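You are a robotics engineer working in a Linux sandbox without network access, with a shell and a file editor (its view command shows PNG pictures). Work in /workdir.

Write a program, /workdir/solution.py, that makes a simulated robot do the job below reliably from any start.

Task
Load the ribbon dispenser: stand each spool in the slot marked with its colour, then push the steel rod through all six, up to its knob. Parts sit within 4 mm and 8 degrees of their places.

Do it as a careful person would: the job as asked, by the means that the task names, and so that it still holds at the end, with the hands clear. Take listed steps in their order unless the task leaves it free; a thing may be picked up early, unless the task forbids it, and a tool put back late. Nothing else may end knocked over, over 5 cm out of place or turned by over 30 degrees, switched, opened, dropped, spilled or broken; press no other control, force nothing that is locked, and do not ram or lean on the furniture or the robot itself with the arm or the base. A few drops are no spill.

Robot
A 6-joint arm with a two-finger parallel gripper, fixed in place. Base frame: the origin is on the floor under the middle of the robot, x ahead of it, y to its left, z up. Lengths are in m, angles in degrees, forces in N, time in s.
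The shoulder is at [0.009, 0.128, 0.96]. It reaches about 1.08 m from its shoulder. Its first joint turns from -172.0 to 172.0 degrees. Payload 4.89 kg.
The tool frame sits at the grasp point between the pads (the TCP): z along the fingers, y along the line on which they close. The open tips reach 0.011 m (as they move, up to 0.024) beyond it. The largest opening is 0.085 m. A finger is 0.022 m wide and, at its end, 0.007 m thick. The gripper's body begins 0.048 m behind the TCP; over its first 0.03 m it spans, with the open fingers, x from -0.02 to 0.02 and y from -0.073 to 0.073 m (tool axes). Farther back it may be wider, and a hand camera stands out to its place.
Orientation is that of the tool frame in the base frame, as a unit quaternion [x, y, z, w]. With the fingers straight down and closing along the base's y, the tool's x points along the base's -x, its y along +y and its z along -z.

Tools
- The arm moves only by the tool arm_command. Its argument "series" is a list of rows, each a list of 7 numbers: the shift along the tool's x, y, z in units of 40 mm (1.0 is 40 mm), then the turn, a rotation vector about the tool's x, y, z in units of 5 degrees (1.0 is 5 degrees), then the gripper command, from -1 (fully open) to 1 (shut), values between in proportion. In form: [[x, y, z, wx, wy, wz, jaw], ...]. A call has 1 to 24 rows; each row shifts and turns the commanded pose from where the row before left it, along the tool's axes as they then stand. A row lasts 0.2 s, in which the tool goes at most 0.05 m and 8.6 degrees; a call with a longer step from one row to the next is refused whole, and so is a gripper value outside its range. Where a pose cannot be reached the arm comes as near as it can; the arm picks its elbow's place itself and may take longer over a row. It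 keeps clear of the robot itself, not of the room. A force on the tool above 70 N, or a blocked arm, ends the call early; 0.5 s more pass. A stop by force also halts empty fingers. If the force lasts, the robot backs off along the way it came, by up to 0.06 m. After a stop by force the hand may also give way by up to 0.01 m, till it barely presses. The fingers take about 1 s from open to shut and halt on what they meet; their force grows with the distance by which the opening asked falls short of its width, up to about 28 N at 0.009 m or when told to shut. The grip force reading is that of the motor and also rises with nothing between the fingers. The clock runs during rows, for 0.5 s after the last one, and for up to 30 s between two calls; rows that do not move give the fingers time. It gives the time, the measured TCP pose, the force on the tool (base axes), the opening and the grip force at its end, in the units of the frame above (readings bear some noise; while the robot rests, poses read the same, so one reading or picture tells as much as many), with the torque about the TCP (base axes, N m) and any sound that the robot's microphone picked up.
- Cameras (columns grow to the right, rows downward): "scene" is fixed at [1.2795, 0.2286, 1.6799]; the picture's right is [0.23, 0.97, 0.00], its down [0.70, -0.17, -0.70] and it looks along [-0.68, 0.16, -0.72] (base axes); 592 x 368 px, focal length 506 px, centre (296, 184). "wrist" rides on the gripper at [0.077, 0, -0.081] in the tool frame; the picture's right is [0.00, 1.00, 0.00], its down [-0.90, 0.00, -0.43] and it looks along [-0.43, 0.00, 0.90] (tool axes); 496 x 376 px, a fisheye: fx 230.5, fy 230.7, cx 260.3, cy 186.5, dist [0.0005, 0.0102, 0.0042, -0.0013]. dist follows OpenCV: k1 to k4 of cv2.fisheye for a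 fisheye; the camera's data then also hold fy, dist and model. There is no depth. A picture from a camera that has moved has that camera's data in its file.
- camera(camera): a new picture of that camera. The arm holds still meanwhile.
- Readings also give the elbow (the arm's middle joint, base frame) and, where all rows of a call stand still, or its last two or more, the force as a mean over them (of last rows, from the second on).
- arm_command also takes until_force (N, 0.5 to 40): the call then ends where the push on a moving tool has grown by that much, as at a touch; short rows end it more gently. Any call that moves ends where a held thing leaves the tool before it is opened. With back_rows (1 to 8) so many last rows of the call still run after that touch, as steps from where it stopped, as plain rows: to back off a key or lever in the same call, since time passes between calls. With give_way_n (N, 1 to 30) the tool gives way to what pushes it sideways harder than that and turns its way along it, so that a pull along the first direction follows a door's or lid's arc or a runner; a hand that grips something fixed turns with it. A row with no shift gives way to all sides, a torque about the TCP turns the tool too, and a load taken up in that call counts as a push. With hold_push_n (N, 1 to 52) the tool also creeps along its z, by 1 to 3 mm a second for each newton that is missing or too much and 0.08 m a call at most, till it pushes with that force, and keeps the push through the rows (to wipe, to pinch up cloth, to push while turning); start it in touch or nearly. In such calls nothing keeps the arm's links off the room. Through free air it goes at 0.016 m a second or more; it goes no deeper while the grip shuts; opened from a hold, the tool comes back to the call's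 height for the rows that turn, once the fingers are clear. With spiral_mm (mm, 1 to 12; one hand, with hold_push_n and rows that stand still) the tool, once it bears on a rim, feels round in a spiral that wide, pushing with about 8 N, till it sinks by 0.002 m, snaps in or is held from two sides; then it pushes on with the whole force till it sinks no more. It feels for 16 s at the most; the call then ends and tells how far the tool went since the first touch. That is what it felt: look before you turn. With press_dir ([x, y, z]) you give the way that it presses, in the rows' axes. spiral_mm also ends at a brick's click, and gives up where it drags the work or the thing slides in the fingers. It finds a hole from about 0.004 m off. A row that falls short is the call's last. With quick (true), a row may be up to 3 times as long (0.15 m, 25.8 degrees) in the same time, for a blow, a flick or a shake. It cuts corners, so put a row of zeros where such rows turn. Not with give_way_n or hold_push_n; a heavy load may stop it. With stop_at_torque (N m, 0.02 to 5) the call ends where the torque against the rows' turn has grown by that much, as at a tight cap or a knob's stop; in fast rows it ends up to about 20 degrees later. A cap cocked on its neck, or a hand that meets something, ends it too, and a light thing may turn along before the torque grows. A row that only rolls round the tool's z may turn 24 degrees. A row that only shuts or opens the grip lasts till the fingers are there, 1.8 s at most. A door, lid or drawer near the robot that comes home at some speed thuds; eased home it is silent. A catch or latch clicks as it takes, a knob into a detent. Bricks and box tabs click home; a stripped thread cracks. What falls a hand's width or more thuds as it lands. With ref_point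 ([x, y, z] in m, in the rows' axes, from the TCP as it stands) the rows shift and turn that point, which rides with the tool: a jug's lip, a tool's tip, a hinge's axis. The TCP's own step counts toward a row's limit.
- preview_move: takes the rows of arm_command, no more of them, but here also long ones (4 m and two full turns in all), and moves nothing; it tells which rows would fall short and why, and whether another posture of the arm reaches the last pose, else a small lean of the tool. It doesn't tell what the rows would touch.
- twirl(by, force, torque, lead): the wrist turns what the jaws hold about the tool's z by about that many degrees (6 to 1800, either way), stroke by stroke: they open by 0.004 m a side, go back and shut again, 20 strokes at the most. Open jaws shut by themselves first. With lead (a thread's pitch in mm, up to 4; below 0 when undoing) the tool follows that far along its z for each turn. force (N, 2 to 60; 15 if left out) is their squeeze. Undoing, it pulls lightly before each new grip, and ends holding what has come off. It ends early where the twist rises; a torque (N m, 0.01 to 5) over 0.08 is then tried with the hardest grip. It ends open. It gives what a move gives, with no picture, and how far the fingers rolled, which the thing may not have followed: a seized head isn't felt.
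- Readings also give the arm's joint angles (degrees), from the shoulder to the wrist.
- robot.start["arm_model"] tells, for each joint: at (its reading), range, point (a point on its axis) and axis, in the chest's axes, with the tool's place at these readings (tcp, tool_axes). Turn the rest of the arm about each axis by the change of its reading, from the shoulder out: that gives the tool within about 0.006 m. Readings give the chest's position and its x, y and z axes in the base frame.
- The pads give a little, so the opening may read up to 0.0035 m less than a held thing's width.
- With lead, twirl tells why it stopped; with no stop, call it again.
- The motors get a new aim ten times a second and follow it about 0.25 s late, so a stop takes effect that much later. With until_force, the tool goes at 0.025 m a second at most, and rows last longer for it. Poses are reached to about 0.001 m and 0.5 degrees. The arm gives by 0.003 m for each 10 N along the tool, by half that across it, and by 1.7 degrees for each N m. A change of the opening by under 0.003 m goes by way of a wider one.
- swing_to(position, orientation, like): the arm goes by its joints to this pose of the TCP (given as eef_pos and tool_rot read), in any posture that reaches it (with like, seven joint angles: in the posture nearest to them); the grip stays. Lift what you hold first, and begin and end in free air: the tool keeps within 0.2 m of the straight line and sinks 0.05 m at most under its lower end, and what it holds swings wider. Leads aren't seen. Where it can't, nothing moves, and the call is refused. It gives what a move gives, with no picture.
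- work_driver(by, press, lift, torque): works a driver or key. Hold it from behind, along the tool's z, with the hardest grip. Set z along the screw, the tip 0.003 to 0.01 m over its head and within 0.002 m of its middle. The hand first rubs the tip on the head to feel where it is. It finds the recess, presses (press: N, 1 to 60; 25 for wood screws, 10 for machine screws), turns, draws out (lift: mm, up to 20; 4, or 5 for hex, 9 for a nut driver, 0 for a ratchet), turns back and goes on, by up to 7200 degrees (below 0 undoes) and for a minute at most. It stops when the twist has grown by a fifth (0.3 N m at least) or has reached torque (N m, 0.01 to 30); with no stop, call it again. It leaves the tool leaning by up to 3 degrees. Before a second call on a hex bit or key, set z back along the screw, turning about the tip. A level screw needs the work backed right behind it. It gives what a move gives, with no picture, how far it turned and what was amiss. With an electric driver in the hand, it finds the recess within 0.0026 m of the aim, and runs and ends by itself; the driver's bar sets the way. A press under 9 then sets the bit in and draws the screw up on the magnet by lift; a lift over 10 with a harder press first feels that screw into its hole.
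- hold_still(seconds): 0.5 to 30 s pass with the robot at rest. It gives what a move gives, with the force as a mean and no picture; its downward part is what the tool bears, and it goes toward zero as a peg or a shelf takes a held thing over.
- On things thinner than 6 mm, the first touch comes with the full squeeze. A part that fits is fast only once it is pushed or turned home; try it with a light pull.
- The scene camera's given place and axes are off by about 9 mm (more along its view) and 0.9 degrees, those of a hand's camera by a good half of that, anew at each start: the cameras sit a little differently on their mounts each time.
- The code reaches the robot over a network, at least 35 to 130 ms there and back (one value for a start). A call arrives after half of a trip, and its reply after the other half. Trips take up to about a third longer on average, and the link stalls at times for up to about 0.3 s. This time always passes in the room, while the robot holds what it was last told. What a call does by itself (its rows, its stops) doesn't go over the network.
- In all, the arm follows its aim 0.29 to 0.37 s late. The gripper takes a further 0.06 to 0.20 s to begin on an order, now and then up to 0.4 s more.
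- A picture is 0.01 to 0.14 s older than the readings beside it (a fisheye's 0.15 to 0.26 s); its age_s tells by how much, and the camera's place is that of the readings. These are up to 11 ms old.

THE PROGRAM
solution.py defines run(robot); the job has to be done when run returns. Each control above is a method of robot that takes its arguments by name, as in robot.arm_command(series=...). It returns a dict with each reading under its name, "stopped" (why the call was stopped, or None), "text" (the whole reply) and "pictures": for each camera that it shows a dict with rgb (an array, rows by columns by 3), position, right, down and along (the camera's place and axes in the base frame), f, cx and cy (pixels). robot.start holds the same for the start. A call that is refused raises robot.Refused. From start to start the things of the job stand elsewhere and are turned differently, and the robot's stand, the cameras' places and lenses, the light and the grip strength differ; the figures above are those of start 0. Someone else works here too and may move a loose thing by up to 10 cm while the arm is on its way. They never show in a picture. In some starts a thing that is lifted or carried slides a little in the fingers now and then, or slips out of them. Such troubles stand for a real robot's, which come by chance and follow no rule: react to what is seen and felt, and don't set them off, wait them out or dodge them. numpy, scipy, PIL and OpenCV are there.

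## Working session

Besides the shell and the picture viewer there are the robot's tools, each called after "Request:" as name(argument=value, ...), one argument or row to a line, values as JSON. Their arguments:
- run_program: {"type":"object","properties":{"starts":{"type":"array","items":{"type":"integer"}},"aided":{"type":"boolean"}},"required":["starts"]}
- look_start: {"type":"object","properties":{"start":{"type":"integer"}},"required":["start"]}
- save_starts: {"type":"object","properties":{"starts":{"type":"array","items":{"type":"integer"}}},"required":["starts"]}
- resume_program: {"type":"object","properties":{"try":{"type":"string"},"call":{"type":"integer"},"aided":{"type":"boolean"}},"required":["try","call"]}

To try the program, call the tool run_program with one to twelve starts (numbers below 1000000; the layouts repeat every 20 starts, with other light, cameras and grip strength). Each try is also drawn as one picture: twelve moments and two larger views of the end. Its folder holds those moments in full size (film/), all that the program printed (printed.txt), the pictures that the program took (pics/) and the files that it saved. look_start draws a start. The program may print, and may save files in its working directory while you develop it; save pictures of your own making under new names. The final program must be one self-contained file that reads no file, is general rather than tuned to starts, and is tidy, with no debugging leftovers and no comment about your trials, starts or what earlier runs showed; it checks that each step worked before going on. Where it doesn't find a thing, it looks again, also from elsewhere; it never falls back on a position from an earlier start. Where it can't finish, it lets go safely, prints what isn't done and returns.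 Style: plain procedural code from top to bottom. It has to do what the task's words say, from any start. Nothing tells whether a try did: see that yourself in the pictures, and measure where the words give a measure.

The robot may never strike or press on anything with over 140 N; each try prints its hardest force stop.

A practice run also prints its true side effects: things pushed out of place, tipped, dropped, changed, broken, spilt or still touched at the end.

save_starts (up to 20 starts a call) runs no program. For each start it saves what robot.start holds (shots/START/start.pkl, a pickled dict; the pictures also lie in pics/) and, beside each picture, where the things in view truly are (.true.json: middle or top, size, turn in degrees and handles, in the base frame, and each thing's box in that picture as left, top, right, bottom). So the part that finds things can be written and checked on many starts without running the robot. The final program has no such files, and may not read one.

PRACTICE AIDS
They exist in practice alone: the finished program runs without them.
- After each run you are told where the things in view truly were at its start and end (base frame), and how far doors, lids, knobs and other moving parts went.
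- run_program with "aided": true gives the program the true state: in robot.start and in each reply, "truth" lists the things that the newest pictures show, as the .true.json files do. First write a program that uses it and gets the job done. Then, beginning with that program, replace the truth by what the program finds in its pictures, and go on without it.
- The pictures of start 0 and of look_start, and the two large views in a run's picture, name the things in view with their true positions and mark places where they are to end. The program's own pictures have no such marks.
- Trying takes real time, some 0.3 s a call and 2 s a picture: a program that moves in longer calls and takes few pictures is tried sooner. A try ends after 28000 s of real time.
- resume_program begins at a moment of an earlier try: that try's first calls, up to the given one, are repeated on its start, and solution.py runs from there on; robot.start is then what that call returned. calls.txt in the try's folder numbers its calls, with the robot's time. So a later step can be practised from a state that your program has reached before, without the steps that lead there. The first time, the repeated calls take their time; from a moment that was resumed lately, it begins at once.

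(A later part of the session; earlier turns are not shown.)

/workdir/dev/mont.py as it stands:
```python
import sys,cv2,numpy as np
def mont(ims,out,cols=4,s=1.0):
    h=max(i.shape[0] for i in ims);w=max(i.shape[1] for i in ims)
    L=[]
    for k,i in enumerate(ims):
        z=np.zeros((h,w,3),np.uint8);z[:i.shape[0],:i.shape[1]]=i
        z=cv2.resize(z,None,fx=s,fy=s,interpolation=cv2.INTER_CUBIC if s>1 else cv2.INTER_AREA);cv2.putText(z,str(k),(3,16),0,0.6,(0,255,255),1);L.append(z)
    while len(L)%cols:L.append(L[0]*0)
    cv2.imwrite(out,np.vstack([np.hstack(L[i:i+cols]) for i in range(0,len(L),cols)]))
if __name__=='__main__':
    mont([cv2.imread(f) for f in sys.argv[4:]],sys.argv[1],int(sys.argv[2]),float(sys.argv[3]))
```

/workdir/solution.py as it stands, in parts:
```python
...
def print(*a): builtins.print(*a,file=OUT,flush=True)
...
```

Request:
run_program(
  starts=[0,1,2,3,4,5,6,7,8,9,10,11],
  aided=true,
)

```text
start 0: the program ran to its end; ended at 174 s after 142 calls; force stops 0; side effects: none; picture: runs/005_start0/film.png
truly, at the start (base frame, m): ribbon dispenser middle [0.428, 0.533, 0.733], turned 165.0 degrees; red spool middle [0.726, 0.473, 0.736], turned -67.0 degrees; gold spool middle [0.774, 0.493, 0.736], turned -67.0 degrees; green spool middle [0.654, 0.442, 0.736], turned -67.0 degrees; pink spool middle [0.75, 0.483, 0.736], turned -67.0 degrees; blue spool middle [0.678, 0.452, 0.736], turned -67.0 degrees; white spool middle [0.702, 0.462, 0.736], turned -67.0 degrees; steel rod middle [0.464, 0.384, 0.725], turned -90.0 degrees; rod rest middle [0.463, 0.383, 0.716], turned 0.0 degrees
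truly, at the end (base frame, m): ribbon dispenser middle [0.435, 0.532, 0.733], turned 165.0 degrees; red spool middle [0.485, 0.518, 0.744], turned -19.0 degrees; gold spool middle [0.435, 0.532, 0.747], turned -60.0 degrees; green spool middle [0.401, 0.582, 0.74], turned -58.0 degrees; pink spool middle [0.365, 0.424, 0.715], turned -45.0 degrees; blue spool middle [0.367, 0.554, 0.771], turned -14.0 degrees; white spool middle [0.409, 0.535, 0.773], turned -179.0 degrees; steel rod middle [0.316, 0.563, 0.737], turned 49.0 degrees; tally counter count key middle [0.444, 0.692, 0.755], slid to -0.0 (shut 0.0, open 0.005); tally counter clear key middle [0.41, 0.692, 0.755], slid to -0.0 (shut 0.0, open 0.005); tally counter middle [0.43, 0.68, 0.728], turned 180.0 degrees; rod rest middle [0.463, 0.383, 0.716], turned 0.0 degrees; kitchen scale tare button middle [0.69, 0.644, 0.724], slid to -0.0 (shut 0.0, open 0.002); kitchen scale middle [0.635, 0.73, 0.714], turned 0.0 degrees; spool holder middle [0.714, 0.467, 0.714], turned 23.0 degrees; small dish middle [0.43, 0.81, 0.718], turned 180.0 degrees
truly, parts that move: tally counter count key slides from 0 (shut) to 5 (open) mm: -0 at the start, -0 to -0 on the way, -0 at the end; tally counter clear key slides from 0 (shut) to 5 (open) mm: -0 at the start, -0 to -0 on the way, -0 at the end; kitchen scale tare button slides from 0 (shut) to 2 (open) mm: -0 at the start, -0 to -0 on the way, -0 at the end

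start 1: the program ran to its end; ended at 175 s after 142 calls; force stops 0; side effects: none; picture: runs/005_start1/film.png
truly, at the start (base frame, m): ribbon dispenser middle [0.289, 0.565, 0.733], turned -175.0 degrees; red spool middle [0.512, 0.567, 0.736], turned -77.0 degrees; gold spool middle [0.563, 0.579, 0.736], turned -77.0 degrees; green spool middle [0.436, 0.55, 0.736], turned -77.0 degrees; pink spool middle [0.538, 0.573, 0.736], turned -77.0 degrees; blue spool middle [0.462, 0.556, 0.736], turned -77.0 degrees; white spool middle [0.487, 0.562, 0.736], turned -77.0 degrees; steel rod middle [0.292, 0.458, 0.725], turned -94.0 degrees; rod rest middle [0.291, 0.458, 0.716], turned -4.0 degrees; spool holder middle [0.5, 0.564, 0.714], turned 13.0 degrees
truly, at the end (base frame, m): ribbon dispenser middle [0.292, 0.565, 0.733], turned -175.0 degrees; red spool middle [0.357, 0.571, 0.746], turned -85.0 degrees; gold spool middle [0.331, 0.568, 0.746], turned 95.0 degrees; green spool middle [0.304, 0.566, 0.746], turned 90.0 degrees; pink spool middle [0.279, 0.565, 0.746], turned 95.0 degrees; blue spool middle [0.254, 0.563, 0.746], turned -85.0 degrees; white spool middle [0.227, 0.561, 0.746], turned -87.0 degrees; steel rod middle [0.225, 0.56, 0.746], turned 80.0 degrees; spool holder middle [0.5, 0.561, 0.714], turned 13.0 degrees; kitchen scale tare button middle [0.54, 0.694, 0.724], slid to -0.0 (shut 0.0, open 0.002); rod rest middle [0.291, 0.457, 0.716], turned -4.0 degrees; tally counter count key middle [0.294, 0.742, 0.755], slid to -0.0 (shut 0.0, open 0.005); tally counter clear key middle [0.26, 0.742, 0.755], slid to -0.0 (shut 0.0, open 0.005); tally counter middle [0.28, 0.73, 0.728], turned 180.0 degrees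; kitchen scale middle [0.485, 0.78, 0.714], turned 0.0 degrees
truly, parts that move: kitchen scale tare button slides from 0 (shut) to 2 (open) mm: -0 at the start, -0 to -0 on the way, -0 at the end; tally counter count key slides from 0 (shut) to 5 (open) mm: -0 at the start, -0 to -0 on the way, -0 at the end; tally counter clear key slides from 0 (shut) to 5 (open) mm: -0 at the start, -0 to -0 on the way, -0 at the end

start 2: the program ran to its end; ended at 167 s after 142 calls; force stops 0; side effects: none; picture: runs/005_start2/film.png
truly, at the start (base frame, m): ribbon dispenser middle [0.423, 0.593, 0.733], turned 174.0 degrees; red spool middle [0.679, 0.593, 0.736], turned -73.0 degrees; gold spool middle [0.729, 0.608, 0.736], turned -73.0 degrees; green spool middle [0.604, 0.569, 0.736], turned -73.0 degrees; pink spool middle [0.704, 0.6, 0.736], turned -73.0 degrees; blue spool middle [0.629, 0.577, 0.736], turned -73.0 degrees; white spool middle [0.654, 0.585, 0.736], turned -73.0 degrees; steel rod middle [0.463, 0.478, 0.725], turned -77.0 degrees
truly, at the end (base frame, m): ribbon dispenser middle [0.423, 0.593, 0.733], turned 174.0 degrees; red spool middle [0.488, 0.586, 0.746], turned -96.0 degrees; gold spool middle [0.461, 0.589, 0.746], turned -96.0 degrees; green spool middle [0.437, 0.591, 0.746], turned -90.0 degrees; pink spool middle [0.41, 0.594, 0.746], turned 84.0 degrees; blue spool middle [0.385, 0.597, 0.746], turned -96.0 degrees; white spool middle [0.359, 0.6, 0.746], turned -96.0 degrees; steel rod middle [0.359, 0.6, 0.746], turned 76.0 degrees; rod rest middle [0.463, 0.476, 0.716], turned 13.0 degrees; tally counter count key middle [0.394, 0.742, 0.755], slid to -0.0 (shut 0.0, open 0.005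); tally counter clear key middle [0.36, 0.742, 0.755], slid to -0.0 (shut 0.0, open 0.005); tally counter middle [0.38, 0.73, 0.728], turned 180.0 degrees; spool holder middle [0.667, 0.588, 0.714], turned 17.0 degrees; kitchen scale tare button middle [0.64, 0.694, 0.724], slid to -0.0 (shut 0.0, open 0.002); kitchen scale middle [0.585, 0.78, 0.714], turned 0.0 degrees; small dish middle [0.38, 0.86, 0.718], turned 180.0 degrees
truly, parts that move: tally counter count key slides from 0 (shut) to 5 (open) mm: -0 at the start, -0 to -0 on the way, -0 at the end; tally counter clear key slides from 0 (shut) to 5 (open) mm: -0 at the start, -0 to -0 on the way, -0 at the end; kitchen scale tare button slides from 0 (shut) to 2 (open) mm: -0 at the start, -0 to -0 on the way, -0 at the end

start 3: the program ran to its end; ended at 167 s after 141 calls; force stops 0; side effects: none; picture: runs/005_start3/film.png
truly, at the start (base frame, m): ribbon dispenser middle [0.546, 0.608, 0.733], turned 7.0 degrees; red spool middle [0.687, 0.499, 0.736], turned -90.0 degrees; gold spool middle [0.739, 0.499, 0.736], turned -90.0 degrees; green spool middle [0.609, 0.498, 0.736], turned -90.0 degrees; pink spool middle [0.713, 0.499, 0.736], turned -90.0 degrees; blue spool middle [0.635, 0.499, 0.736], turned -90.0 degrees; white spool middle [0.661, 0.499, 0.736], turned -90.0 degrees; steel rod middle [0.442, 0.495, 0.725], turned -83.0 degrees; rod rest middle [0.441, 0.494, 0.716], turned 7.0 degrees; spool holder middle [0.674, 0.498, 0.714], turned 0.0 degrees; tally counter count key middle [0.444, 0.742, 0.755], slid to -0.0 (shut 0.0, open 0.005); tally counter clear key middle [0.41, 0.742, 0.755], slid to -0.0 (shut 0.0, open 0.005); tally counter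 middle [0.43, 0.73, 0.728], turned 180.0 degrees; kitchen scale tare button middle [0.69, 0.694, 0.724], slid to -0.0 (shut 0.0, open 0.002)
truly, at the end (base frame, m): ribbon dispenser middle [0.546, 0.608, 0.733], turned 7.0 degrees; red spool middle [0.502, 0.602, 0.744], turned -169.0 degrees; gold spool middle [0.506, 0.602, 0.781], turned -2.0 degrees; green spool middle [0.566, 0.607, 0.744], turned -159.0 degrees; pink spool middle [0.551, 0.608, 0.782], turned -34.0 degrees; blue spool middle [0.769, 0.933, 0.715], turned -129.0 degrees; white spool middle [0.606, 0.616, 0.748], turned -28.0 degrees; steel rod middle [0.637, 0.618, 0.765], turned -150.0 degrees; rod rest middle [0.441, 0.494, 0.716], turned 7.0 degrees; tally counter count key middle [0.444, 0.742, 0.755], slid to -0.0 (shut 0.0, open 0.005); tally counter clear key middle [0.41, 0.742, 0.755], slid to -0.0 (shut 0.0, open 0.005); tally counter middle [0.43, 0.73, 0.728], turned 180.0 degrees; spool holder middle [0.674, 0.499, 0.714], turned 0.0 degrees; kitchen scale tare button middle [0.69, 0.694, 0.724], slid to -0.0 (shut 0.0, open 0.002); kitchen scale middle [0.635, 0.78, 0.714], turned 0.0 degrees; small dish middle [0.43, 0.86, 0.718], turned 180.0 degrees
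truly, parts that move: tally counter count key slides from 0 (shut) to 5 (open) mm: -0 at the start, -0 to -0 on the way, -0 at the end; tally counter clear key slides from 0 (shut) to 5 (open) mm: -0 at the start, -0 to -0 on the way, -0 at the end; kitchen scale tare button slides from 0 (shut) to 2 (open) mm: -0 at the start, -0 to -0 on the way, -0 at the end

start 4: the program ran to its end; ended at 165 s after 136 calls; force stops 0; side effects: none; picture: runs/005_start4/film.png
truly, at the start (base frame, m): ribbon dispenser middle [0.537, 0.525, 0.733], turned 2.0 degrees; red spool middle [0.713, 0.42, 0.736], turned -100.0 degrees; gold spool middle [0.765, 0.411, 0.736], turned -100.0 degrees; green spool middle [0.637, 0.434, 0.736], turned -100.0 degrees; pink spool middle [0.739, 0.415, 0.736], turned -100.0 degrees; blue spool middle [0.662, 0.429, 0.736], turned -100.0 degrees; white spool middle [0.688, 0.425, 0.736], turned -100.0 degrees; steel rod middle [0.45, 0.417, 0.725], turned -103.0 degrees; tally counter clear key middle [0.41, 0.692, 0.755], slid to -0.0 (shut 0.0, open 0.005); tally counter count key middle [0.444, 0.692, 0.755], slid to -0.0 (shut 0.0, open 0.005); tally counter middle [0.43, 0.68, 0.728], turned 180.0 degrees
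truly, at the end (base frame, m): ribbon dispenser middle [0.533, 0.525, 0.733], turned 2.0 degrees; red spool middle [0.468, 0.524, 0.746], turned -88.0 degrees; gold spool middle [0.495, 0.524, 0.746], turned -87.0 degrees; green spool middle [0.521, 0.525, 0.746], turned -94.0 degrees; pink spool middle [0.739, 0.416, 0.736], turned 80.0 degrees; blue spool middle [0.571, 0.527, 0.746], turned -88.0 degrees; white spool middle [0.599, 0.528, 0.746], turned -88.0 degrees; steel rod middle [0.601, 0.528, 0.746], turned -93.0 degrees; tally counter count key middle [0.444, 0.692, 0.755], slid to -0.0 (shut 0.0, open 0.005); tally counter clear key middle [0.41, 0.692, 0.755], slid to -0.0 (shut 0.0, open 0.005); rod rest middle [0.449, 0.417, 0.716], turned -13.0 degrees; tally counter middle [0.43, 0.68, 0.728], turned 180.0 degrees; kitchen scale tare button middle [0.69, 0.644, 0.724], slid to -0.0 (shut 0.0, open 0.002); kitchen scale middle [0.635, 0.73, 0.714], turned 0.0 degrees; spool holder middle [0.701, 0.422, 0.714], turned -10.0 degrees; small dish middle [0.43, 0.81, 0.718], turned 180.0 degrees
truly, parts that move: tally counter clear key slides from 0 (shut) to 5 (open) mm: -0 at the start, -0 to -0 on the way, -0 at the end; tally counter count key slides from 0 (shut) to 5 (open) mm: -0 at the start, -0 to -0 on the way, -0 at the end; kitchen scale tare button slides from 0 (shut) to 2 (open) mm: -0 at the start, -0 to -0 on the way, -0 at the end

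start 5: the program ran to its end; ended at 169 s after 142 calls; force stops 0; side effects: none; picture: runs/005_start5/film.png
truly, at the start (base frame, m): ribbon dispenser middle [0.305, 0.661, 0.733], turned 177.0 degrees; red spool middle [0.471, 0.531, 0.736], turned -95.0 degrees; gold spool middle [0.523, 0.527, 0.736], turned -95.0 degrees; green spool middle [0.394, 0.537, 0.736], turned -95.0 degrees; pink spool middle [0.497, 0.529, 0.736], turned -95.0 degrees; blue spool middle [0.42, 0.535, 0.736], turned -95.0 degrees; white spool middle [0.446, 0.533, 0.736], turned -95.0 degrees; steel rod middle [0.254, 0.58, 0.725], turned -95.0 degrees; rod rest middle [0.253, 0.579, 0.716], turned -5.0 degrees; spool holder middle [0.458, 0.531, 0.714], turned -5.0 degrees
truly, at the end (base frame, m): ribbon dispenser middle [0.305, 0.661, 0.733], turned 177.0 degrees; red spool middle [0.371, 0.658, 0.746], turned -93.0 degrees; gold spool middle [0.343, 0.659, 0.746], turned -93.0 degrees; green spool middle [0.317, 0.661, 0.746], turned -93.0 degrees; pink spool middle [0.293, 0.661, 0.746], turned 87.0 degrees; blue spool middle [0.265, 0.664, 0.746], turned -93.0 degrees; white spool middle [0.24, 0.665, 0.746], turned -93.0 degrees; steel rod middle [0.246, 0.664, 0.746], turned 83.0 degrees; spool holder middle [0.459, 0.534, 0.714], turned -5.0 degrees; rod rest middle [0.253, 0.58, 0.716], turned -5.0 degrees; kitchen scale tare button middle [0.49, 0.744, 0.724], slid to -0.0 (shut 0.0, open 0.002); kitchen scale middle [0.435, 0.83, 0.714], turned 0.0 degrees; tally counter count key middle [0.244, 0.792, 0.755], slid to -0.0 (shut 0.0, open 0.005); tally counter middle [0.23, 0.78, 0.728], turned 180.0 degrees; tally counter clear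 key middle [0.21, 0.792, 0.755], slid to -0.0 (shut 0.0, open 0.005); ribbon bow middle [0.627, 0.835, 0.713], turned 175.0 degrees
truly, parts that move: kitchen scale tare button slides from 0 (shut) to 2 (open) mm: -0 at the start, -0 to -0 on the way, -0 at the end; tally counter count key slides from 0 (shut) to 5 (open) mm: -0 at the start, -0 to -0 on the way, -0 at the end; tally counter clear key slides from 0 (shut) to 5 (open) mm: -0 at the start, -0 to -0 on the way, -0 at the end

start 6: the program ran to its end; ended at 134 s after 115 calls; force stops 0; side effects: none; picture: runs/005_start6/film.png
truly, at the start (base frame, m): ribbon dispenser middle [0.44, 0.617, 0.733], turned -11.0 degrees; red spool middle [0.682, 0.577, 0.736], turned -73.0 degrees; gold spool middle [0.732, 0.592, 0.736], turned -73.0 degrees; green spool middle [0.607, 0.554, 0.736], turned -73.0 degrees; pink spool middle [0.707, 0.584, 0.736], turned -73.0 degrees; blue spool middle [0.632, 0.562, 0.736], turned -73.0 degrees; white spool middle [0.657, 0.569, 0.736], turned -73.0 degrees; steel rod middle [0.422, 0.521, 0.725], turned -97.0 degrees; rod rest middle [0.421, 0.52, 0.716], turned -7.0 degrees
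truly, at the end (base frame, m): ribbon dispenser middle [0.44, 0.617, 0.733], turned -11.0 degrees; red spool middle [0.376, 0.63, 0.746], turned -101.0 degrees; gold spool middle [0.401, 0.624, 0.746], turned 79.0 degrees; green spool middle [0.426, 0.62, 0.746], turned -101.0 degrees; pink spool middle [0.452, 0.615, 0.746], turned -101.0 degrees; blue spool middle [0.478, 0.61, 0.746], turned -101.0 degrees; white spool middle [0.504, 0.605, 0.746], turned -101.0 degrees; steel rod middle [0.426, 0.526, 0.728], turned -106.0 degrees; spool holder middle [0.669, 0.573, 0.714], turned 17.0 degrees; kitchen scale tare button middle [0.69, 0.744, 0.724], slid to -0.0 (shut 0.0, open 0.002); rod rest middle [0.421, 0.522, 0.716], turned -6.0 degrees; kitchen scale middle [0.635, 0.83, 0.714], turned 0.0 degrees; gold elastic cord middle [0.824, 0.802, 0.71]; ribbon bow middle [0.827, 0.835, 0.713], turned 175.0 degrees; tally counter middle [0.43, 0.78, 0.728], turned 180.0 degrees; tied ribbon middle [0.828, 0.85, 0.713], its own corners [[0.82, 0.831, 0.716], [0.833, 0.843, 0.712], [0.872, 0.915, 0.709], [0.82, 0.831, 0.713]], 100% lying open
truly, parts that move: tally counter count key slides from 0 (shut) to 5 (open) mm: -0 at the start, -0 to -0 on the way, -0 at the end; tally counter clear key slides from 0 (shut) to 5 (open) mm: -0 at the start, -0 to -0 on the way, -0 at the end; kitchen scale tare button slides from 0 (shut) to 2 (open) mm: -0 at the start, -0 to -0 on the way, -0 at the end

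start 7: the program ran to its end; ended at 175 s after 141 calls; force stops 0; side effects: none; picture: runs/005_start7/film.png
truly, at the start (base frame, m): ribbon dispenser middle [0.293, 0.598, 0.733], turned -1.0 degrees; red spool middle [0.508, 0.544, 0.736], turned -77.0 degrees; gold spool middle [0.559, 0.556, 0.736], turned -77.0 degrees; green spool middle [0.432, 0.527, 0.736], turned -77.0 degrees; pink spool middle [0.533, 0.55, 0.736], turned -77.0 degrees; blue spool middle [0.457, 0.533, 0.736], turned -77.0 degrees; white spool middle [0.483, 0.538, 0.736], turned -77.0 degrees; steel rod middle [0.288, 0.527, 0.725], turned -89.0 degrees; spool holder middle [0.495, 0.54, 0.714], turned 13.0 degrees; rod rest middle [0.287, 0.526, 0.716], turned 1.0 degrees
truly, at the end (base frame, m): ribbon dispenser middle [0.293, 0.598, 0.733], turned -1.0 degrees; red spool middle [0.228, 0.6, 0.746], turned -91.0 degrees; gold spool middle [0.255, 0.598, 0.746], turned 89.0 degrees; green spool middle [0.278, 0.598, 0.747], turned -38.0 degrees; pink spool middle [0.306, 0.598, 0.746], turned 89.0 degrees; blue spool middle [0.331, 0.597, 0.746], turned 89.0 degrees; white spool middle [0.359, 0.596, 0.746], turned 89.0 degrees; steel rod middle [0.368, 0.596, 0.746], turned -104.0 degrees; spool holder middle [0.496, 0.541, 0.714], turned 14.0 degrees; rod rest middle [0.287, 0.526, 0.716], turned 1.0 degrees; kitchen scale tare button middle [0.54, 0.694, 0.724], slid to -0.0 (shut 0.0, open 0.002); tally counter count key middle [0.294, 0.742, 0.755], slid to -0.0 (shut 0.0, open 0.005); tally counter clear key middle [0.26, 0.742, 0.755], slid to -0.0 (shut 0.0, open 0.005); tally counter middle [0.28, 0.73, 0.728], turned 180.0 degrees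; kitchen scale middle [0.485, 0.78, 0.714], turned 0.0 degrees
truly, parts that move: kitchen scale tare button slides from 0 (shut) to 2 (open) mm: -0 at the start, -0 to -0 on the way, -0 at the end; tally counter count key slides from 0 (shut) to 5 (open) mm: -0 at the start, -0 to -0 on the way, -0 at the end; tally counter clear key slides from 0 (shut) to 5 (open) mm: -0 at the start, -0 to -0 on the way, -0 at the end

start 8: the program ran to its end; ended at 181 s after 141 calls; force stops 0; side effects: none; picture: runs/005_start8/film.png
truly, at the start (base frame, m): ribbon dispenser middle [0.294, 0.516, 0.733], turned 11.0 degrees; red spool middle [0.536, 0.505, 0.736], turned -96.0 degrees; gold spool middle [0.588, 0.5, 0.736], turned -96.0 degrees; green spool middle [0.458, 0.513, 0.736], turned -96.0 degrees; pink spool middle [0.562, 0.502, 0.736], turned -96.0 degrees; blue spool middle [0.484, 0.511, 0.736], turned -96.0 degrees; white spool middle [0.51, 0.508, 0.736], turned -96.0 degrees; steel rod middle [0.276, 0.414, 0.725], turned -94.0 degrees; rod rest middle [0.275, 0.413, 0.716], turned -4.0 degrees; spool holder middle [0.523, 0.506, 0.714], turned -6.0 degrees; tally counter count key middle [0.294, 0.692, 0.755], slid to -0.0 (shut 0.0, open 0.005); tally counter clear key middle [0.26, 0.692, 0.755], slid to -0.0 (shut 0.0, open 0.005); tally counter middle [0.28, 0.68, 0.728], turned 180.0 degrees
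truly, at the end (base frame, m): ribbon dispenser middle [0.294, 0.516, 0.733], turned 11.0 degrees; red spool middle [0.229, 0.505, 0.746], turned -79.0 degrees; gold spool middle [0.257, 0.51, 0.746], turned -79.0 degrees; green spool middle [0.282, 0.513, 0.746], turned -79.0 degrees; pink spool middle [0.306, 0.518, 0.746], turned -79.0 degrees; blue spool middle [0.333, 0.524, 0.746], turned -79.0 degrees; white spool middle [0.357, 0.528, 0.746], turned -79.0 degrees; steel rod middle [0.356, 0.528, 0.746], turned -84.0 degrees; spool holder middle [0.523, 0.508, 0.714], turned -6.0 degrees; kitchen scale tare button middle [0.54, 0.644, 0.724], slid to -0.0 (shut 0.0, open 0.002); tally counter count key middle [0.294, 0.692, 0.755], slid to -0.0 (shut 0.0, open 0.005); kitchen scale middle [0.485, 0.73, 0.714], turned 0.0 degrees; tally counter clear key middle [0.26, 0.692, 0.755], slid to -0.0 (shut 0.0, open 0.005); rod rest middle [0.275, 0.414, 0.716], turned -4.0 degrees; tally counter middle [0.28, 0.68, 0.728], turned 180.0 degrees; small dish middle [0.28, 0.81, 0.718], turned 180.0 degrees
truly, parts that move: tally counter count key slides from 0 (shut) to 5 (open) mm: -0 at the start, -0 to -0 on the way, -0 at the end; tally counter clear key slides from 0 (shut) to 5 (open) mm: -0 at the start, -0 to -0 on the way, -0 at the end; kitchen scale tare button slides from 0 (shut) to 2 (open) mm: -0 at the start, -0 to -0 on the way, -0 at the end

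start 9: the program ran to its end; ended at 174 s after 139 calls; force stops 0; side effects: none; picture: runs/005_start9/film.png
truly, at the start (base frame, m): ribbon dispenser middle [0.345, 0.545, 0.733], turned 1.0 degrees; red spool middle [0.642, 0.598, 0.736], turned -94.0 degrees; gold spool middle [0.693, 0.594, 0.736], turned -94.0 degrees; green spool middle [0.564, 0.604, 0.736], turned -94.0 degrees; pink spool middle [0.668, 0.596, 0.736], turned -94.0 degrees; blue spool middle [0.59, 0.602, 0.736], turned -94.0 degrees; white spool middle [0.616, 0.6, 0.736], turned -94.0 degrees; steel rod middle [0.371, 0.449, 0.725], turned -97.0 degrees
truly, at the end (base frame, m): ribbon dispenser middle [0.341, 0.544, 0.733], turned 1.0 degrees; red spool middle [0.276, 0.543, 0.746], turned -89.0 degrees; gold spool middle [0.3, 0.544, 0.746], turned -67.0 degrees; green spool middle [0.337, 0.541, 0.744], turned 179.0 degrees; pink spool middle [0.337, 0.541, 0.782], turned 30.0 degrees; blue spool middle [0.392, 0.546, 0.744], turned -165.0 degrees; white spool middle [0.375, 0.546, 0.775], turned -7.0 degrees; steel rod middle [0.526, 0.547, 0.729], turned -140.0 degrees; rod rest middle [0.37, 0.448, 0.716], turned -7.0 degrees; tally counter count key middle [0.344, 0.742, 0.755], slid to -0.0 (shut 0.0, open 0.005); spool holder middle [0.63, 0.601, 0.714], turned -4.0 degrees; kitchen scale tare button middle [0.59, 0.694, 0.724], slid to -0.0 (shut 0.0, open 0.002); tally counter clear key middle [0.31, 0.742, 0.755], slid to -0.0 (shut 0.0, open 0.005); tally counter middle [0.33, 0.73, 0.728], turned 180.0 degrees; kitchen scale middle [0.535, 0.78, 0.714], turned 0.0 degrees; small dish middle [0.33, 0.86, 0.718], turned 180.0 degrees
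truly, parts that move: tally counter count key slides from 0 (shut) to 5 (open) mm: -0 at the start, -0 to -0 on the way, -0 at the end; kitchen scale tare button slides from 0 (shut) to 2 (open) mm: -0 at the start, -0 to -0 on the way, -0 at the end; tally counter clear key slides from 0 (shut) to 5 (open) mm: -0 at the start, -0 to -0 on the way, -0 at the end

start 10: the program ran to its end; ended at 166 s after 139 calls; force stops 0; side effects: none; picture: runs/005_start10/film.png
truly, at the start (base frame, m): ribbon dispenser middle [0.219, 0.538, 0.733], turned 35.0 degrees; red spool middle [0.487, 0.534, 0.736], turned -116.0 degrees; gold spool middle [0.534, 0.511, 0.736], turned -116.0 degrees; green spool middle [0.417, 0.568, 0.736], turned -116.0 degrees; pink spool middle [0.51, 0.522, 0.736], turned -116.0 degrees; blue spool middle [0.44, 0.557, 0.736], turned -116.0 degrees; white spool middle [0.464, 0.545, 0.736], turned -116.0 degrees; steel rod middle [0.243, 0.395, 0.725], turned -91.0 degrees; spool holder middle [0.475, 0.539, 0.714], turned -26.0 degrees; kitchen scale tare button middle [0.49, 0.644, 0.724], slid to -0.0 (shut 0.0, open 0.002); rod rest middle [0.242, 0.394, 0.716], turned -1.0 degrees
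truly, at the end (base frame, m): ribbon dispenser middle [0.219, 0.538, 0.733], turned 35.0 degrees; red spool middle [0.165, 0.501, 0.746], turned -55.0 degrees; gold spool middle [0.19, 0.529, 0.744], turned -116.0 degrees; green spool middle [0.191, 0.532, 0.781], turned 83.0 degrees; pink spool middle [0.225, 0.57, 0.743], turned -170.0 degrees; blue spool middle [0.204, 0.62, 0.718], turned -178.0 degrees; white spool middle [0.307, 0.607, 0.764], turned -137.0 degrees; steel rod middle [0.335, 0.622, 0.741], turned -59.0 degrees; spool holder middle [0.475, 0.539, 0.714], turned -26.0 degrees; kitchen scale tare button middle [0.49, 0.644, 0.724], slid to -0.0 (shut 0.0, open 0.002); kitchen scale middle [0.435, 0.73, 0.714], turned 0.0 degrees; tally counter count key middle [0.244, 0.692, 0.755], slid to -0.0 (shut 0.0, open 0.005); gold elastic cord middle [0.624, 0.702, 0.71]; rod rest middle [0.242, 0.394, 0.716], turned -1.0 degrees; tally counter clear key middle [0.21, 0.692, 0.755], slid to -0.0 (shut 0.0, open 0.005); tally counter middle [0.23, 0.68, 0.728], turned 180.0 degrees
truly, parts that move: kitchen scale tare button slides from 0 (shut) to 2 (open) mm: -0 at the start, -0 to -0 on the way, -0 at the end; tally counter count key slides from 0 (shut) to 5 (open) mm: -0 at the start, -0 to -0 on the way, -0 at the end; tally counter clear key slides from 0 (shut) to 5 (open) mm: -0 at the start, -0 to -0 on the way, -0 at the end

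start 11: the program ran to its end; ended at 182 s after 141 calls; force stops 0; side effects: none; picture: runs/005_start11/film.png
truly, at the start (base frame, m): ribbon dispenser middle [0.319, 0.72, 0.733], turned 7.0 degrees; red spool middle [0.589, 0.603, 0.736], turned -115.0 degrees; gold spool middle [0.636, 0.582, 0.736], turned -115.0 degrees; green spool middle [0.518, 0.636, 0.736], turned -115.0 degrees; pink spool middle [0.613, 0.593, 0.736], turned -115.0 degrees; blue spool middle [0.542, 0.625, 0.736], turned -115.0 degrees; white spool middle [0.565, 0.614, 0.736], turned -115.0 degrees; steel rod middle [0.334, 0.617, 0.725], turned -73.0 degrees
truly, at the end (base frame, m): ribbon dispenser middle [0.316, 0.719, 0.733], turned 7.0 degrees; red spool middle [0.25, 0.712, 0.746], turned -83.0 degrees; gold spool middle [0.278, 0.714, 0.746], turned 97.0 degrees; green spool middle [0.304, 0.718, 0.746], turned -96.0 degrees; pink spool middle [0.328, 0.721, 0.746], turned -83.0 degrees; blue spool middle [0.354, 0.725, 0.746], turned -83.0 degrees; white spool middle [0.38, 0.727, 0.746], turned 97.0 degrees; steel rod middle [0.383, 0.728, 0.746], turned -90.0 degrees; rod rest middle [0.334, 0.616, 0.716], turned 17.0 degrees; spool holder middle [0.577, 0.609, 0.714], turned -24.0 degrees; kitchen scale tare button middle [0.59, 0.794, 0.724], slid to -0.0 (shut 0.0, open 0.002); tally counter count key middle [0.344, 0.842, 0.755], slid to -0.0 (shut 0.0, open 0.005); tally counter clear key middle [0.31, 0.842, 0.755], slid to -0.0 (shut 0.0, open 0.005); tally counter middle [0.33, 0.83, 0.728], turned 180.0 degrees
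truly, parts that move: kitchen scale tare button slides from 0 (shut) to 2 (open) mm: -0 at the start, -0 to -0 on the way, -0 at the end; tally counter count key slides from 0 (shut) to 5 (open) mm: -0 at the start, -0 to -0 on the way, -0 at the end; tally counter clear key slides from 0 (shut) to 5 (open) mm: -0 at the start, -0 to -0 on the way, -0 at the end
```

```bash
cd /workdir; ls runs
```

```text
002_start3
003_start15
004_start15
005_start0
005_start1
005_start10
005_start11
005_start2
005_start3
005_start4
005_start5
005_start6
005_start7
005_start8
005_start9
```

```bash
cd /workdir; cat > /tmp/c.py <<'E'
import sys; sys.path.insert(0,'dev')
from geo import *
for s in range(12):
    log=pickle.load(open(f'runs/005_start{s}/log.pkl','rb'))
    names=['red','gold','green','pink','blue','white'];k=-1;o=f'{s}: '
    for i,(a,b,t) in enumerate(log):
        T={x['name']:x for x in b['truth']}
        R=Rot.from_quat(a['tool_rot']).as_matrix()
        if t=='prepick':k+=1;o+=' | '
        n=names[k]+' spool' if not t.startswith('rod') else 'steel rod'
        if n not in T: continue
        x=T[n];q=np.round(R.T@(np.array(x['centre'])-a['eef_pos'])*1000).astype(int)
        if t=='preplace': o+=f"{q[0]},{q[2]} t{x['tilt']} g{a['finger_gap']*1000:.0f}"
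        if t=='placed': o+=f" z{x['centre'][2]*1000-746:.0f} t{x['tilt']}"
        if t=='left' and x['tilt']!=90: o+=f" BAD"
        if t=='rodgrasp':o+=f"\n     rod F{a['grip_force']} "
        if t in('rodgrasp','rodlift','rodabove','rodrel'): o+=f"{q[0]},{q[2]} t{x['tilt']} g{a['finger_gap']*1000:.1f}; "
    print(o)
E
python /tmp/c.py; grep -h -e LOST -e "held thing" -e SOUND runs/005*/out.txt | cut -c1-100| head -20; grep -h -o "sound[^|]*" runs/005*/out.txt | sort | uniq -c
```

```text
0:  | -1,12 t90 g54 z15 t90 BAD | -1,12 t90 g54 z35 t90 BAD | 1,12 t89 g54 z52 t89 BAD | 0,12 t90 g54 z37 t90 BAD | 1,12 t90 g54 z35 t90 | 0,11 t90 g54 z60 t99 BAD
     rod F27.3 31,11 t90 g7.3; 31,10 t90 g7.3; 31,11 t90 g7.3; 31,21 t102 g35.7; 
1:  | 1,12 t90 g54 z0 t90 | 1,11 t90 g54 z1 t90 | 1,8 t90 g54 z0 t90 | 1,10 t90 g54 z1 t90 | 0,11 t90 g54 z1 t90 | 1,11 t90 g54 z15 t90 BAD
     rod F40.6 32,14 t90 g7.6; 31,14 t90 g7.6; 31,14 t90 g7.6; 31,13 t93 g35.4; 
2:  | 2,10 t90 g54 z0 t90 | 2,10 t90 g54 z15 t90 | -1,12 t90 g53 z5 t90 | -1,11 t90 g54 z12 t90 | 3,14 t90 g54 z15 t90 BAD | -1,11 t90 g53 z1 t90
     rod F27.2 29,12 t90 g7.5; 28,12 t90 g7.5; 29,13 t90 g7.5; 29,13 t92 g35.6; 
3:  | 1,10 t90 g53 z15 t90 BAD | 0,13 t90 g54 z35 t90 BAD | -1,11 t89 g54 z35 t90 BAD | 0,10 t90 g54 z35 t91 BAD | 1,11 t90 g54 z35 t90 | 0,12 t90 g54 z0 t90
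     rod F35.6 30,12 t90 g7.6; 30,11 t90 g7.6; 31,12 t90 g7.6; 26,-3 t118 g35.0; 
4:  | 0,11 t90 g54 z0 t90 | 0,10 t90 g54 z0 t90 | 1,13 t90 g54 z0 t90 | -184,100 t90 g0 | -1,10 t90 g53 z12 t90 | 0,12 t90 g54 z15 t90
     rod F34.1 31,13 t90 g7.6; 31,14 t90 g7.6; 31,14 t90 g7.6; 30,13 t93 g35.7; 
5:  | -1,11 t91 g54 z0 t90 | 0,13 t90 g54 z0 t90 | 2,13 t90 g54 z0 t90 | 0,11 t90 g54 z1 t90 | 2,9 t90 g53 z0 t90 | 1,13 t90 g54 z15 t90
     rod F25.9 29,12 t90 g7.6; 29,12 t89 g7.6; 30,13 t89 g7.6; 29,13 t92 g35.4; 
6:  | 0,10 t91 g54 z0 t90 | -1,11 t90 g54 z0 t90 | 0,11 t91 g54 z0 t90 | -1,11 t90 g54 z0 t90 | 0,10 t90 g54 z11 t90 | 1,11 t90 g54 z0 t90
     rod F37.7 30,11 t90 g7.5; 27,81 t93 g0.0; 226,84 t93 g0.0; 
7:  | 0,11 t90 g54 z0 t90 | -1,10 t90 g54 z0 t90 | 0,11 t90 g54 z0 t90 | -1,11 t90 g54 z0 t90 | 1,13 t90 g54 z0 t90 | -1,12 t90 g54 z12 t90
     rod F23.4 30,12 t90 g7.4; 30,11 t90 g7.4; 29,12 t90 g7.4; 29,14 t92 g34.8; 
8:  | -1,12 t90 g54 z0 t90 | 1,11 t90 g54 z0 t90 | 1,12 t90 g54 z0 t90 | 0,11 t90 g54 z0 t90 | 0,12 t90 g53 z0 t90 | 0,11 t90 g54 z12 t91
     rod F41.1 30,13 t90 g7.4; 30,13 t90 g7.4; 30,13 t90 g7.4; 29,13 t92 g35.7; 
9:  | 2,10 t90 g53 z10 t90 | -1,14 t90 g54 z0 t90 | 1,12 t90 g54 z15 t90 BAD | 1,11 t90 g54 z35 t91 BAD | -1,12 t90 g53 z35 t90 BAD | -1,10 t90 g54 z43 t94 BAD
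     rod F38.8 31,14 t90 g7.7; 30,14 t90 g7.7; 30,14 t90 g7.7; 29,30 t98 g35.5; 
10:  | 1,12 t90 g54 z1 t90 | 3,13 t90 g54 z15 t91 BAD | 0,12 t90 g54 z35 t90 BAD | 1,10 t90 g54 z35 t90 BAD | 1,11 t90 g54 z35 t90 BAD | -2,12 t90 g54 z35 t90 BAD
     rod F21.9 31,12 t90 g7.5; 31,13 t90 g7.5; 31,13 t90 g7.5; 30,19 t94 g35.0; 
11:  | -1,13 t91 g54 z0 t90 | 0,14 t90 g54 z0 t90 | 0,11 t90 g53 z0 t89 | 0,11 t90 g54 z0 t90 | 1,11 t90 g53 z12 t90 | 1,12 t90 g54 z11 t90
     rod F26.6 30,11 t90 g7.5; 29,11 t90 g7.5; 29,11 t90 g7.5; 30,12 t92 g35.9; 
stopped 85.0 stopped in row 4: the held thing left the tool; the commande
LOST t: 87.3
stopped 131.9 stopped in row 6: the held thing left the tool; the commande
LOST rod
```

```bash
cd /workdir; cat > /tmp/c.py <<'E'
import sys; sys.path.insert(0,'dev')
from geo import *
np.set_printoptions(precision=2,suppress=True,linewidth=200)
for s in (6,):
    log=pickle.load(open(f'runs/005_start{s}/log.pkl','rb'))
    A0=None
    for i,(a,b,t) in enumerate(log[:24]):
        if 'wrist' not in b['pictures']: continue
        p=b['pictures']['wrist'];R=Rot.from_quat(a['tool_rot']).as_matrix();A=np.array([p['right'],p['down'],p['along']]).T
        if A0 is None:A0=R.T@A
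        print(t,R.T@(p['position']-a['eef_pos'])*1000,Rot.from_matrix(R.T@A@A0.T).as_rotvec(degrees=True),a['eef_pos'],p['age_s'])
D=[];Q=[]
for s in range(12):
    log=pickle.load(open(f'runs/005_start{s}/log.pkl','rb'));d=[]
    for i,(a,b,t) in enumerate(log):
        if 'wrist' not in b['pictures']: continue
        p=b['pictures']['wrist'];R=Rot.from_quat(a['tool_rot']).as_matrix();A=np.array([p['right'],p['down'],p['along']]).T
        d.append(np.r_[R.T@(p['position']-a['eef_pos'])*1000,Rot.from_matrix(R.T@A).as_euler('zyx',degrees=True)])
    print(s,np.mean(d,0),np.std(d,0))
E
python /tmp/c.py; grep MOVED runs/005_start{1,2,4,5,6,7,8,11}/out.txt | grep -v -e push -e rodrel | awk '{print}' | cut -c10-130 | head -20
```

```text
over [ 77.35   0.59 -81.23] [0. 0. 0.] [0.4601, 0.5617, 0.984] 0.239
cal [ 77.96   0.31 -80.99] [-0.07 -0.14  0.02] [0.4464, 0.6504, 0.8069] 0.225
cal [ 76.97   1.11 -81.36] [-0.09  0.08 -0.02] [0.4412, 0.6169, 0.8153] 0.209
cal [ 78.03   0.23 -81.9 ] [-0.05 -0.07 -0.07] [0.439, 0.6149, 0.7962] 0.227
cal [ 77.35  -1.17 -81.23] [-0.22 -0.21 -0.05] [0.474, 0.61, 0.8078] 0.234
cal [ 76.4   -1.31 -81.54] [-0.17 -0.2  -0.01] [0.4461, 0.6123, 0.796] 0.23
cal [ 77.27  -1.37 -81.28] [-0.2  -0.14 -0.04] [0.4723, 0.6103, 0.8505] 0.24
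prepick [ 78.01  -0.54 -81.51] [-0.17 -0.19  0.05] [0.6821, 0.5769, 0.8261] 0.215
grasp [ 77.91  -0.68 -81.64] [-0.05 -0.17 -0.03] [0.6822, 0.5771, 0.7469] 0.213
preplace [ 77.56  -1.1  -81.4 ] [-0.02 -0.23 -0.03] [0.3756, 0.6305, 0.8364] 0.216
placed [ 77.39  -0.87 -81.58] [-0.02 -0.14 -0.02] [0.3763, 0.6287, 0.757] 0.211
left [ 77.13  -0.81 -81.19] [-0.16 -0.18 -0.04] [0.3751, 0.6293, 0.8354] 0.216
prepick [ 77.72  -0.71 -81.25] [-0.08 -0.16 -0.04] [0.7307, 0.5904, 0.8231] 0.224
grasp [ 77.77  -0.83 -81.68] [-0.1  -0.15 -0.05] [0.7304, 0.5927, 0.7473] 0.232
preplace [ 76.98  -1.06 -81.74] [-0.13 -0.13  0.01] [0.4006, 0.6219, 0.8345] 0.234
placed [ 77.21  -1.15 -81.59] [-0.13 -0.21  0.04] [0.4007, 0.626, 0.7577] 0.232
left [ 77.32  -1.02 -81.55] [-0.08 -0.2  -0.03] [0.4007, 0.6254, 0.835] 0.227
prepick [ 77.84  -0.85 -81.6 ] [-0.16 -0.14  0.04] [0.6066, 0.5554, 0.8261] 0.213
grasp [ 77.65  -0.88 -81.46] [-0.08 -0.22 -0.07] [0.6069, 0.5534, 0.747] 0.211
preplace [ 77.07  -1.15 -81.47] [-0.1  -0.11 -0.04] [0.4278, 0.6207, 0.836] 0.234
placed [ 77.02  -1.01 -81.55] [-0.1  -0.07 -0.03] [0.4262, 0.6189, 0.757] 0.226
left [ 77.53  -0.9  -81.45] [-0.12 -0.23 -0.02] [0.427, 0.6201, 0.8354] 0.218
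prepick [ 77.79  -0.67 -81.39] [-0.09 -0.17  0.  ] [0.7059, 0.5838, 0.8275] 0.236
grasp [ 77.48  -0.92 -81.38] [-0.1  -0.08  0.02] [0.706, 0.5843, 0.7475] 0.234
0 [ 77.34   0.04 -81.48  90.06 -25.5    0.03] [0.64 0.39 0.19 0.05 0.06 0.05]
1 [ 76.57   0.25 -81.53  89.98 -25.53   0.01] [0.49 0.61 0.19 0.06 0.08 0.06]
2 [ 76.69   0.47 -81.49  90.05 -25.48   0.01] [0.34 0.78 0.19 0.04 0.04 0.04]
3 [ 76.56  -0.97 -81.47  89.9  -25.45  -0.06] [0.46 0.3  0.22 0.05 0.04 0.05]
4 [ 76.37  -0.88 -81.45  90.08 -25.57  -0.05] [0.51 0.33 0.2  0.06 0.05 0.07]
5 [ 76.6    0.39 -81.48  90.01 -25.47  -0.03] [0.3  0.65 0.18 0.04 0.05 0.07]
6 [ 77.42  -0.8  -81.48  90.01 -25.54   0.04] [0.34 0.5  0.19 0.04 0.06 0.05]
7 [ 77.27  -0.95 -81.41  89.93 -25.48  -0.09] [0.3  0.45 0.21 0.05 0.05 0.05]
8 [ 76.27  -0.65 -81.43  90.03 -25.43  -0.05] [0.48 0.22 0.18 0.05 0.06 0.05]
9 [ 77.83   0.34 -81.47  89.99 -25.44  -0.03] [0.45 0.29 0.15 0.05 0.05 0.05]
10 [ 77.75  -0.07 -81.47  90.01 -25.38   0.03] [0.47 0.62 0.19 0.05 0.08 0.08]
11 [ 76.2    0.69 -81.51  89.98 -25.53  -0.02] [0.34 0.56 0.18 0.05 0.04 0.05]
start1/out.txt:MOVED 26.7 grasp gold spool [0.563, 0.579, 0.736] -77.0 [0.564, 0.575, 0.736] 102.0 90
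start1/out.txt:MOVED 26.7 grasp green spool [0.436, 0.55, 0.736] -77.0 [0.437, 0.547, 0.736] 102.0 90
start1/out.txt:MOVED 26.7 grasp pink spool [0.538, 0.573, 0.736] -77.0 [0.539, 0.569, 0.736] 102.0 90
start1/out.txt:MOVED 26.7 grasp blue spool [0.462, 0.556, 0.736] -77.0 [0.462, 0.553, 0.736] 102.0 90
start1/out.txt:MOVED 26.7 grasp white spool [0.487, 0.562, 0.736] -77.0 [0.488, 0.558, 0.736] 102.0 90
start1/out.txt:MOVED 26.7 grasp spool holder [0.5, 0.564, 0.714] 13.0 [0.5, 0.562, 0.714] 12.0 0
start1/out.txt:MOVED 128.4 left pink spool [0.275, 0.565, 0.746] -85.0 [0.277, 0.565, 0.746] -121.0 93
start1/out.txt:MOVED 128.4 left blue spool [0.25, 0.563, 0.746] -85.0 [0.254, 0.562, 0.747] -159.0 99
start1/out.txt:MOVED 165.8 end gold spool [0.333, 0.568, 0.746] 127.0 [0.331, 0.568, 0.746] 95.0 90
start1/out.txt:MOVED 165.8 end green spool [0.309, 0.567, 0.751] 155.0 [0.304, 0.566, 0.746] 90.0 89
start1/out.txt:MOVED 165.8 end pink spool [0.277, 0.564, 0.748] 16.0 [0.279, 0.565, 0.746] 95.0 90
start2/out.txt:MOVED 25.7 grasp gold spool [0.729, 0.608, 0.736] -73.0 [0.73, 0.605, 0.736] 107.0 90
start2/out.txt:MOVED 25.7 grasp green spool [0.604, 0.569, 0.736] -73.0 [0.605, 0.567, 0.736] 107.0 90
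start2/out.txt:MOVED 25.7 grasp pink spool [0.704, 0.6, 0.736] -73.0 [0.705, 0.598, 0.736] 107.0 90
start2/out.txt:MOVED 25.7 grasp blue spool [0.629, 0.577, 0.736] -73.0 [0.63, 0.575, 0.736] 107.0 90
start2/out.txt:MOVED 25.7 grasp white spool [0.654, 0.585, 0.736] -73.0 [0.655, 0.582, 0.736] 107.0 90
start2/out.txt:MOVED 77.1 grasp blue spool [0.63, 0.575, 0.736] 107.0 [0.63, 0.577, 0.736] -73.0 90
start2/out.txt:MOVED 77.1 grasp white spool [0.655, 0.582, 0.736] 107.0 [0.654, 0.585, 0.736] -73.0 90
start2/out.txt:MOVED 104.2 left pink spool [0.411, 0.594, 0.746] 83.0 [0.414, 0.594, 0.747] 134.0 98
start2/out.txt:MOVED 158.0 end gold spool [0.464, 0.589, 0.747] -140.0 [0.461, 0.589, 0.746] -96.0 90
```

```bash
cd /workdir; cat > /tmp/c.py <<'E'
import sys; sys.path.insert(0,'dev')
from geo import *
from mont import mont
L=[]
for s in range(12):
    log=pickle.load(open(f'runs/005_start{s}/log.pkl','rb'))
    L.append(log[0][1]['pictures']['wrist']['rgb'][40:300,:,::-1])
mont(L,'/tmp/v.png',4)
E
python /tmp/c.py
```

```text
(no output)
```

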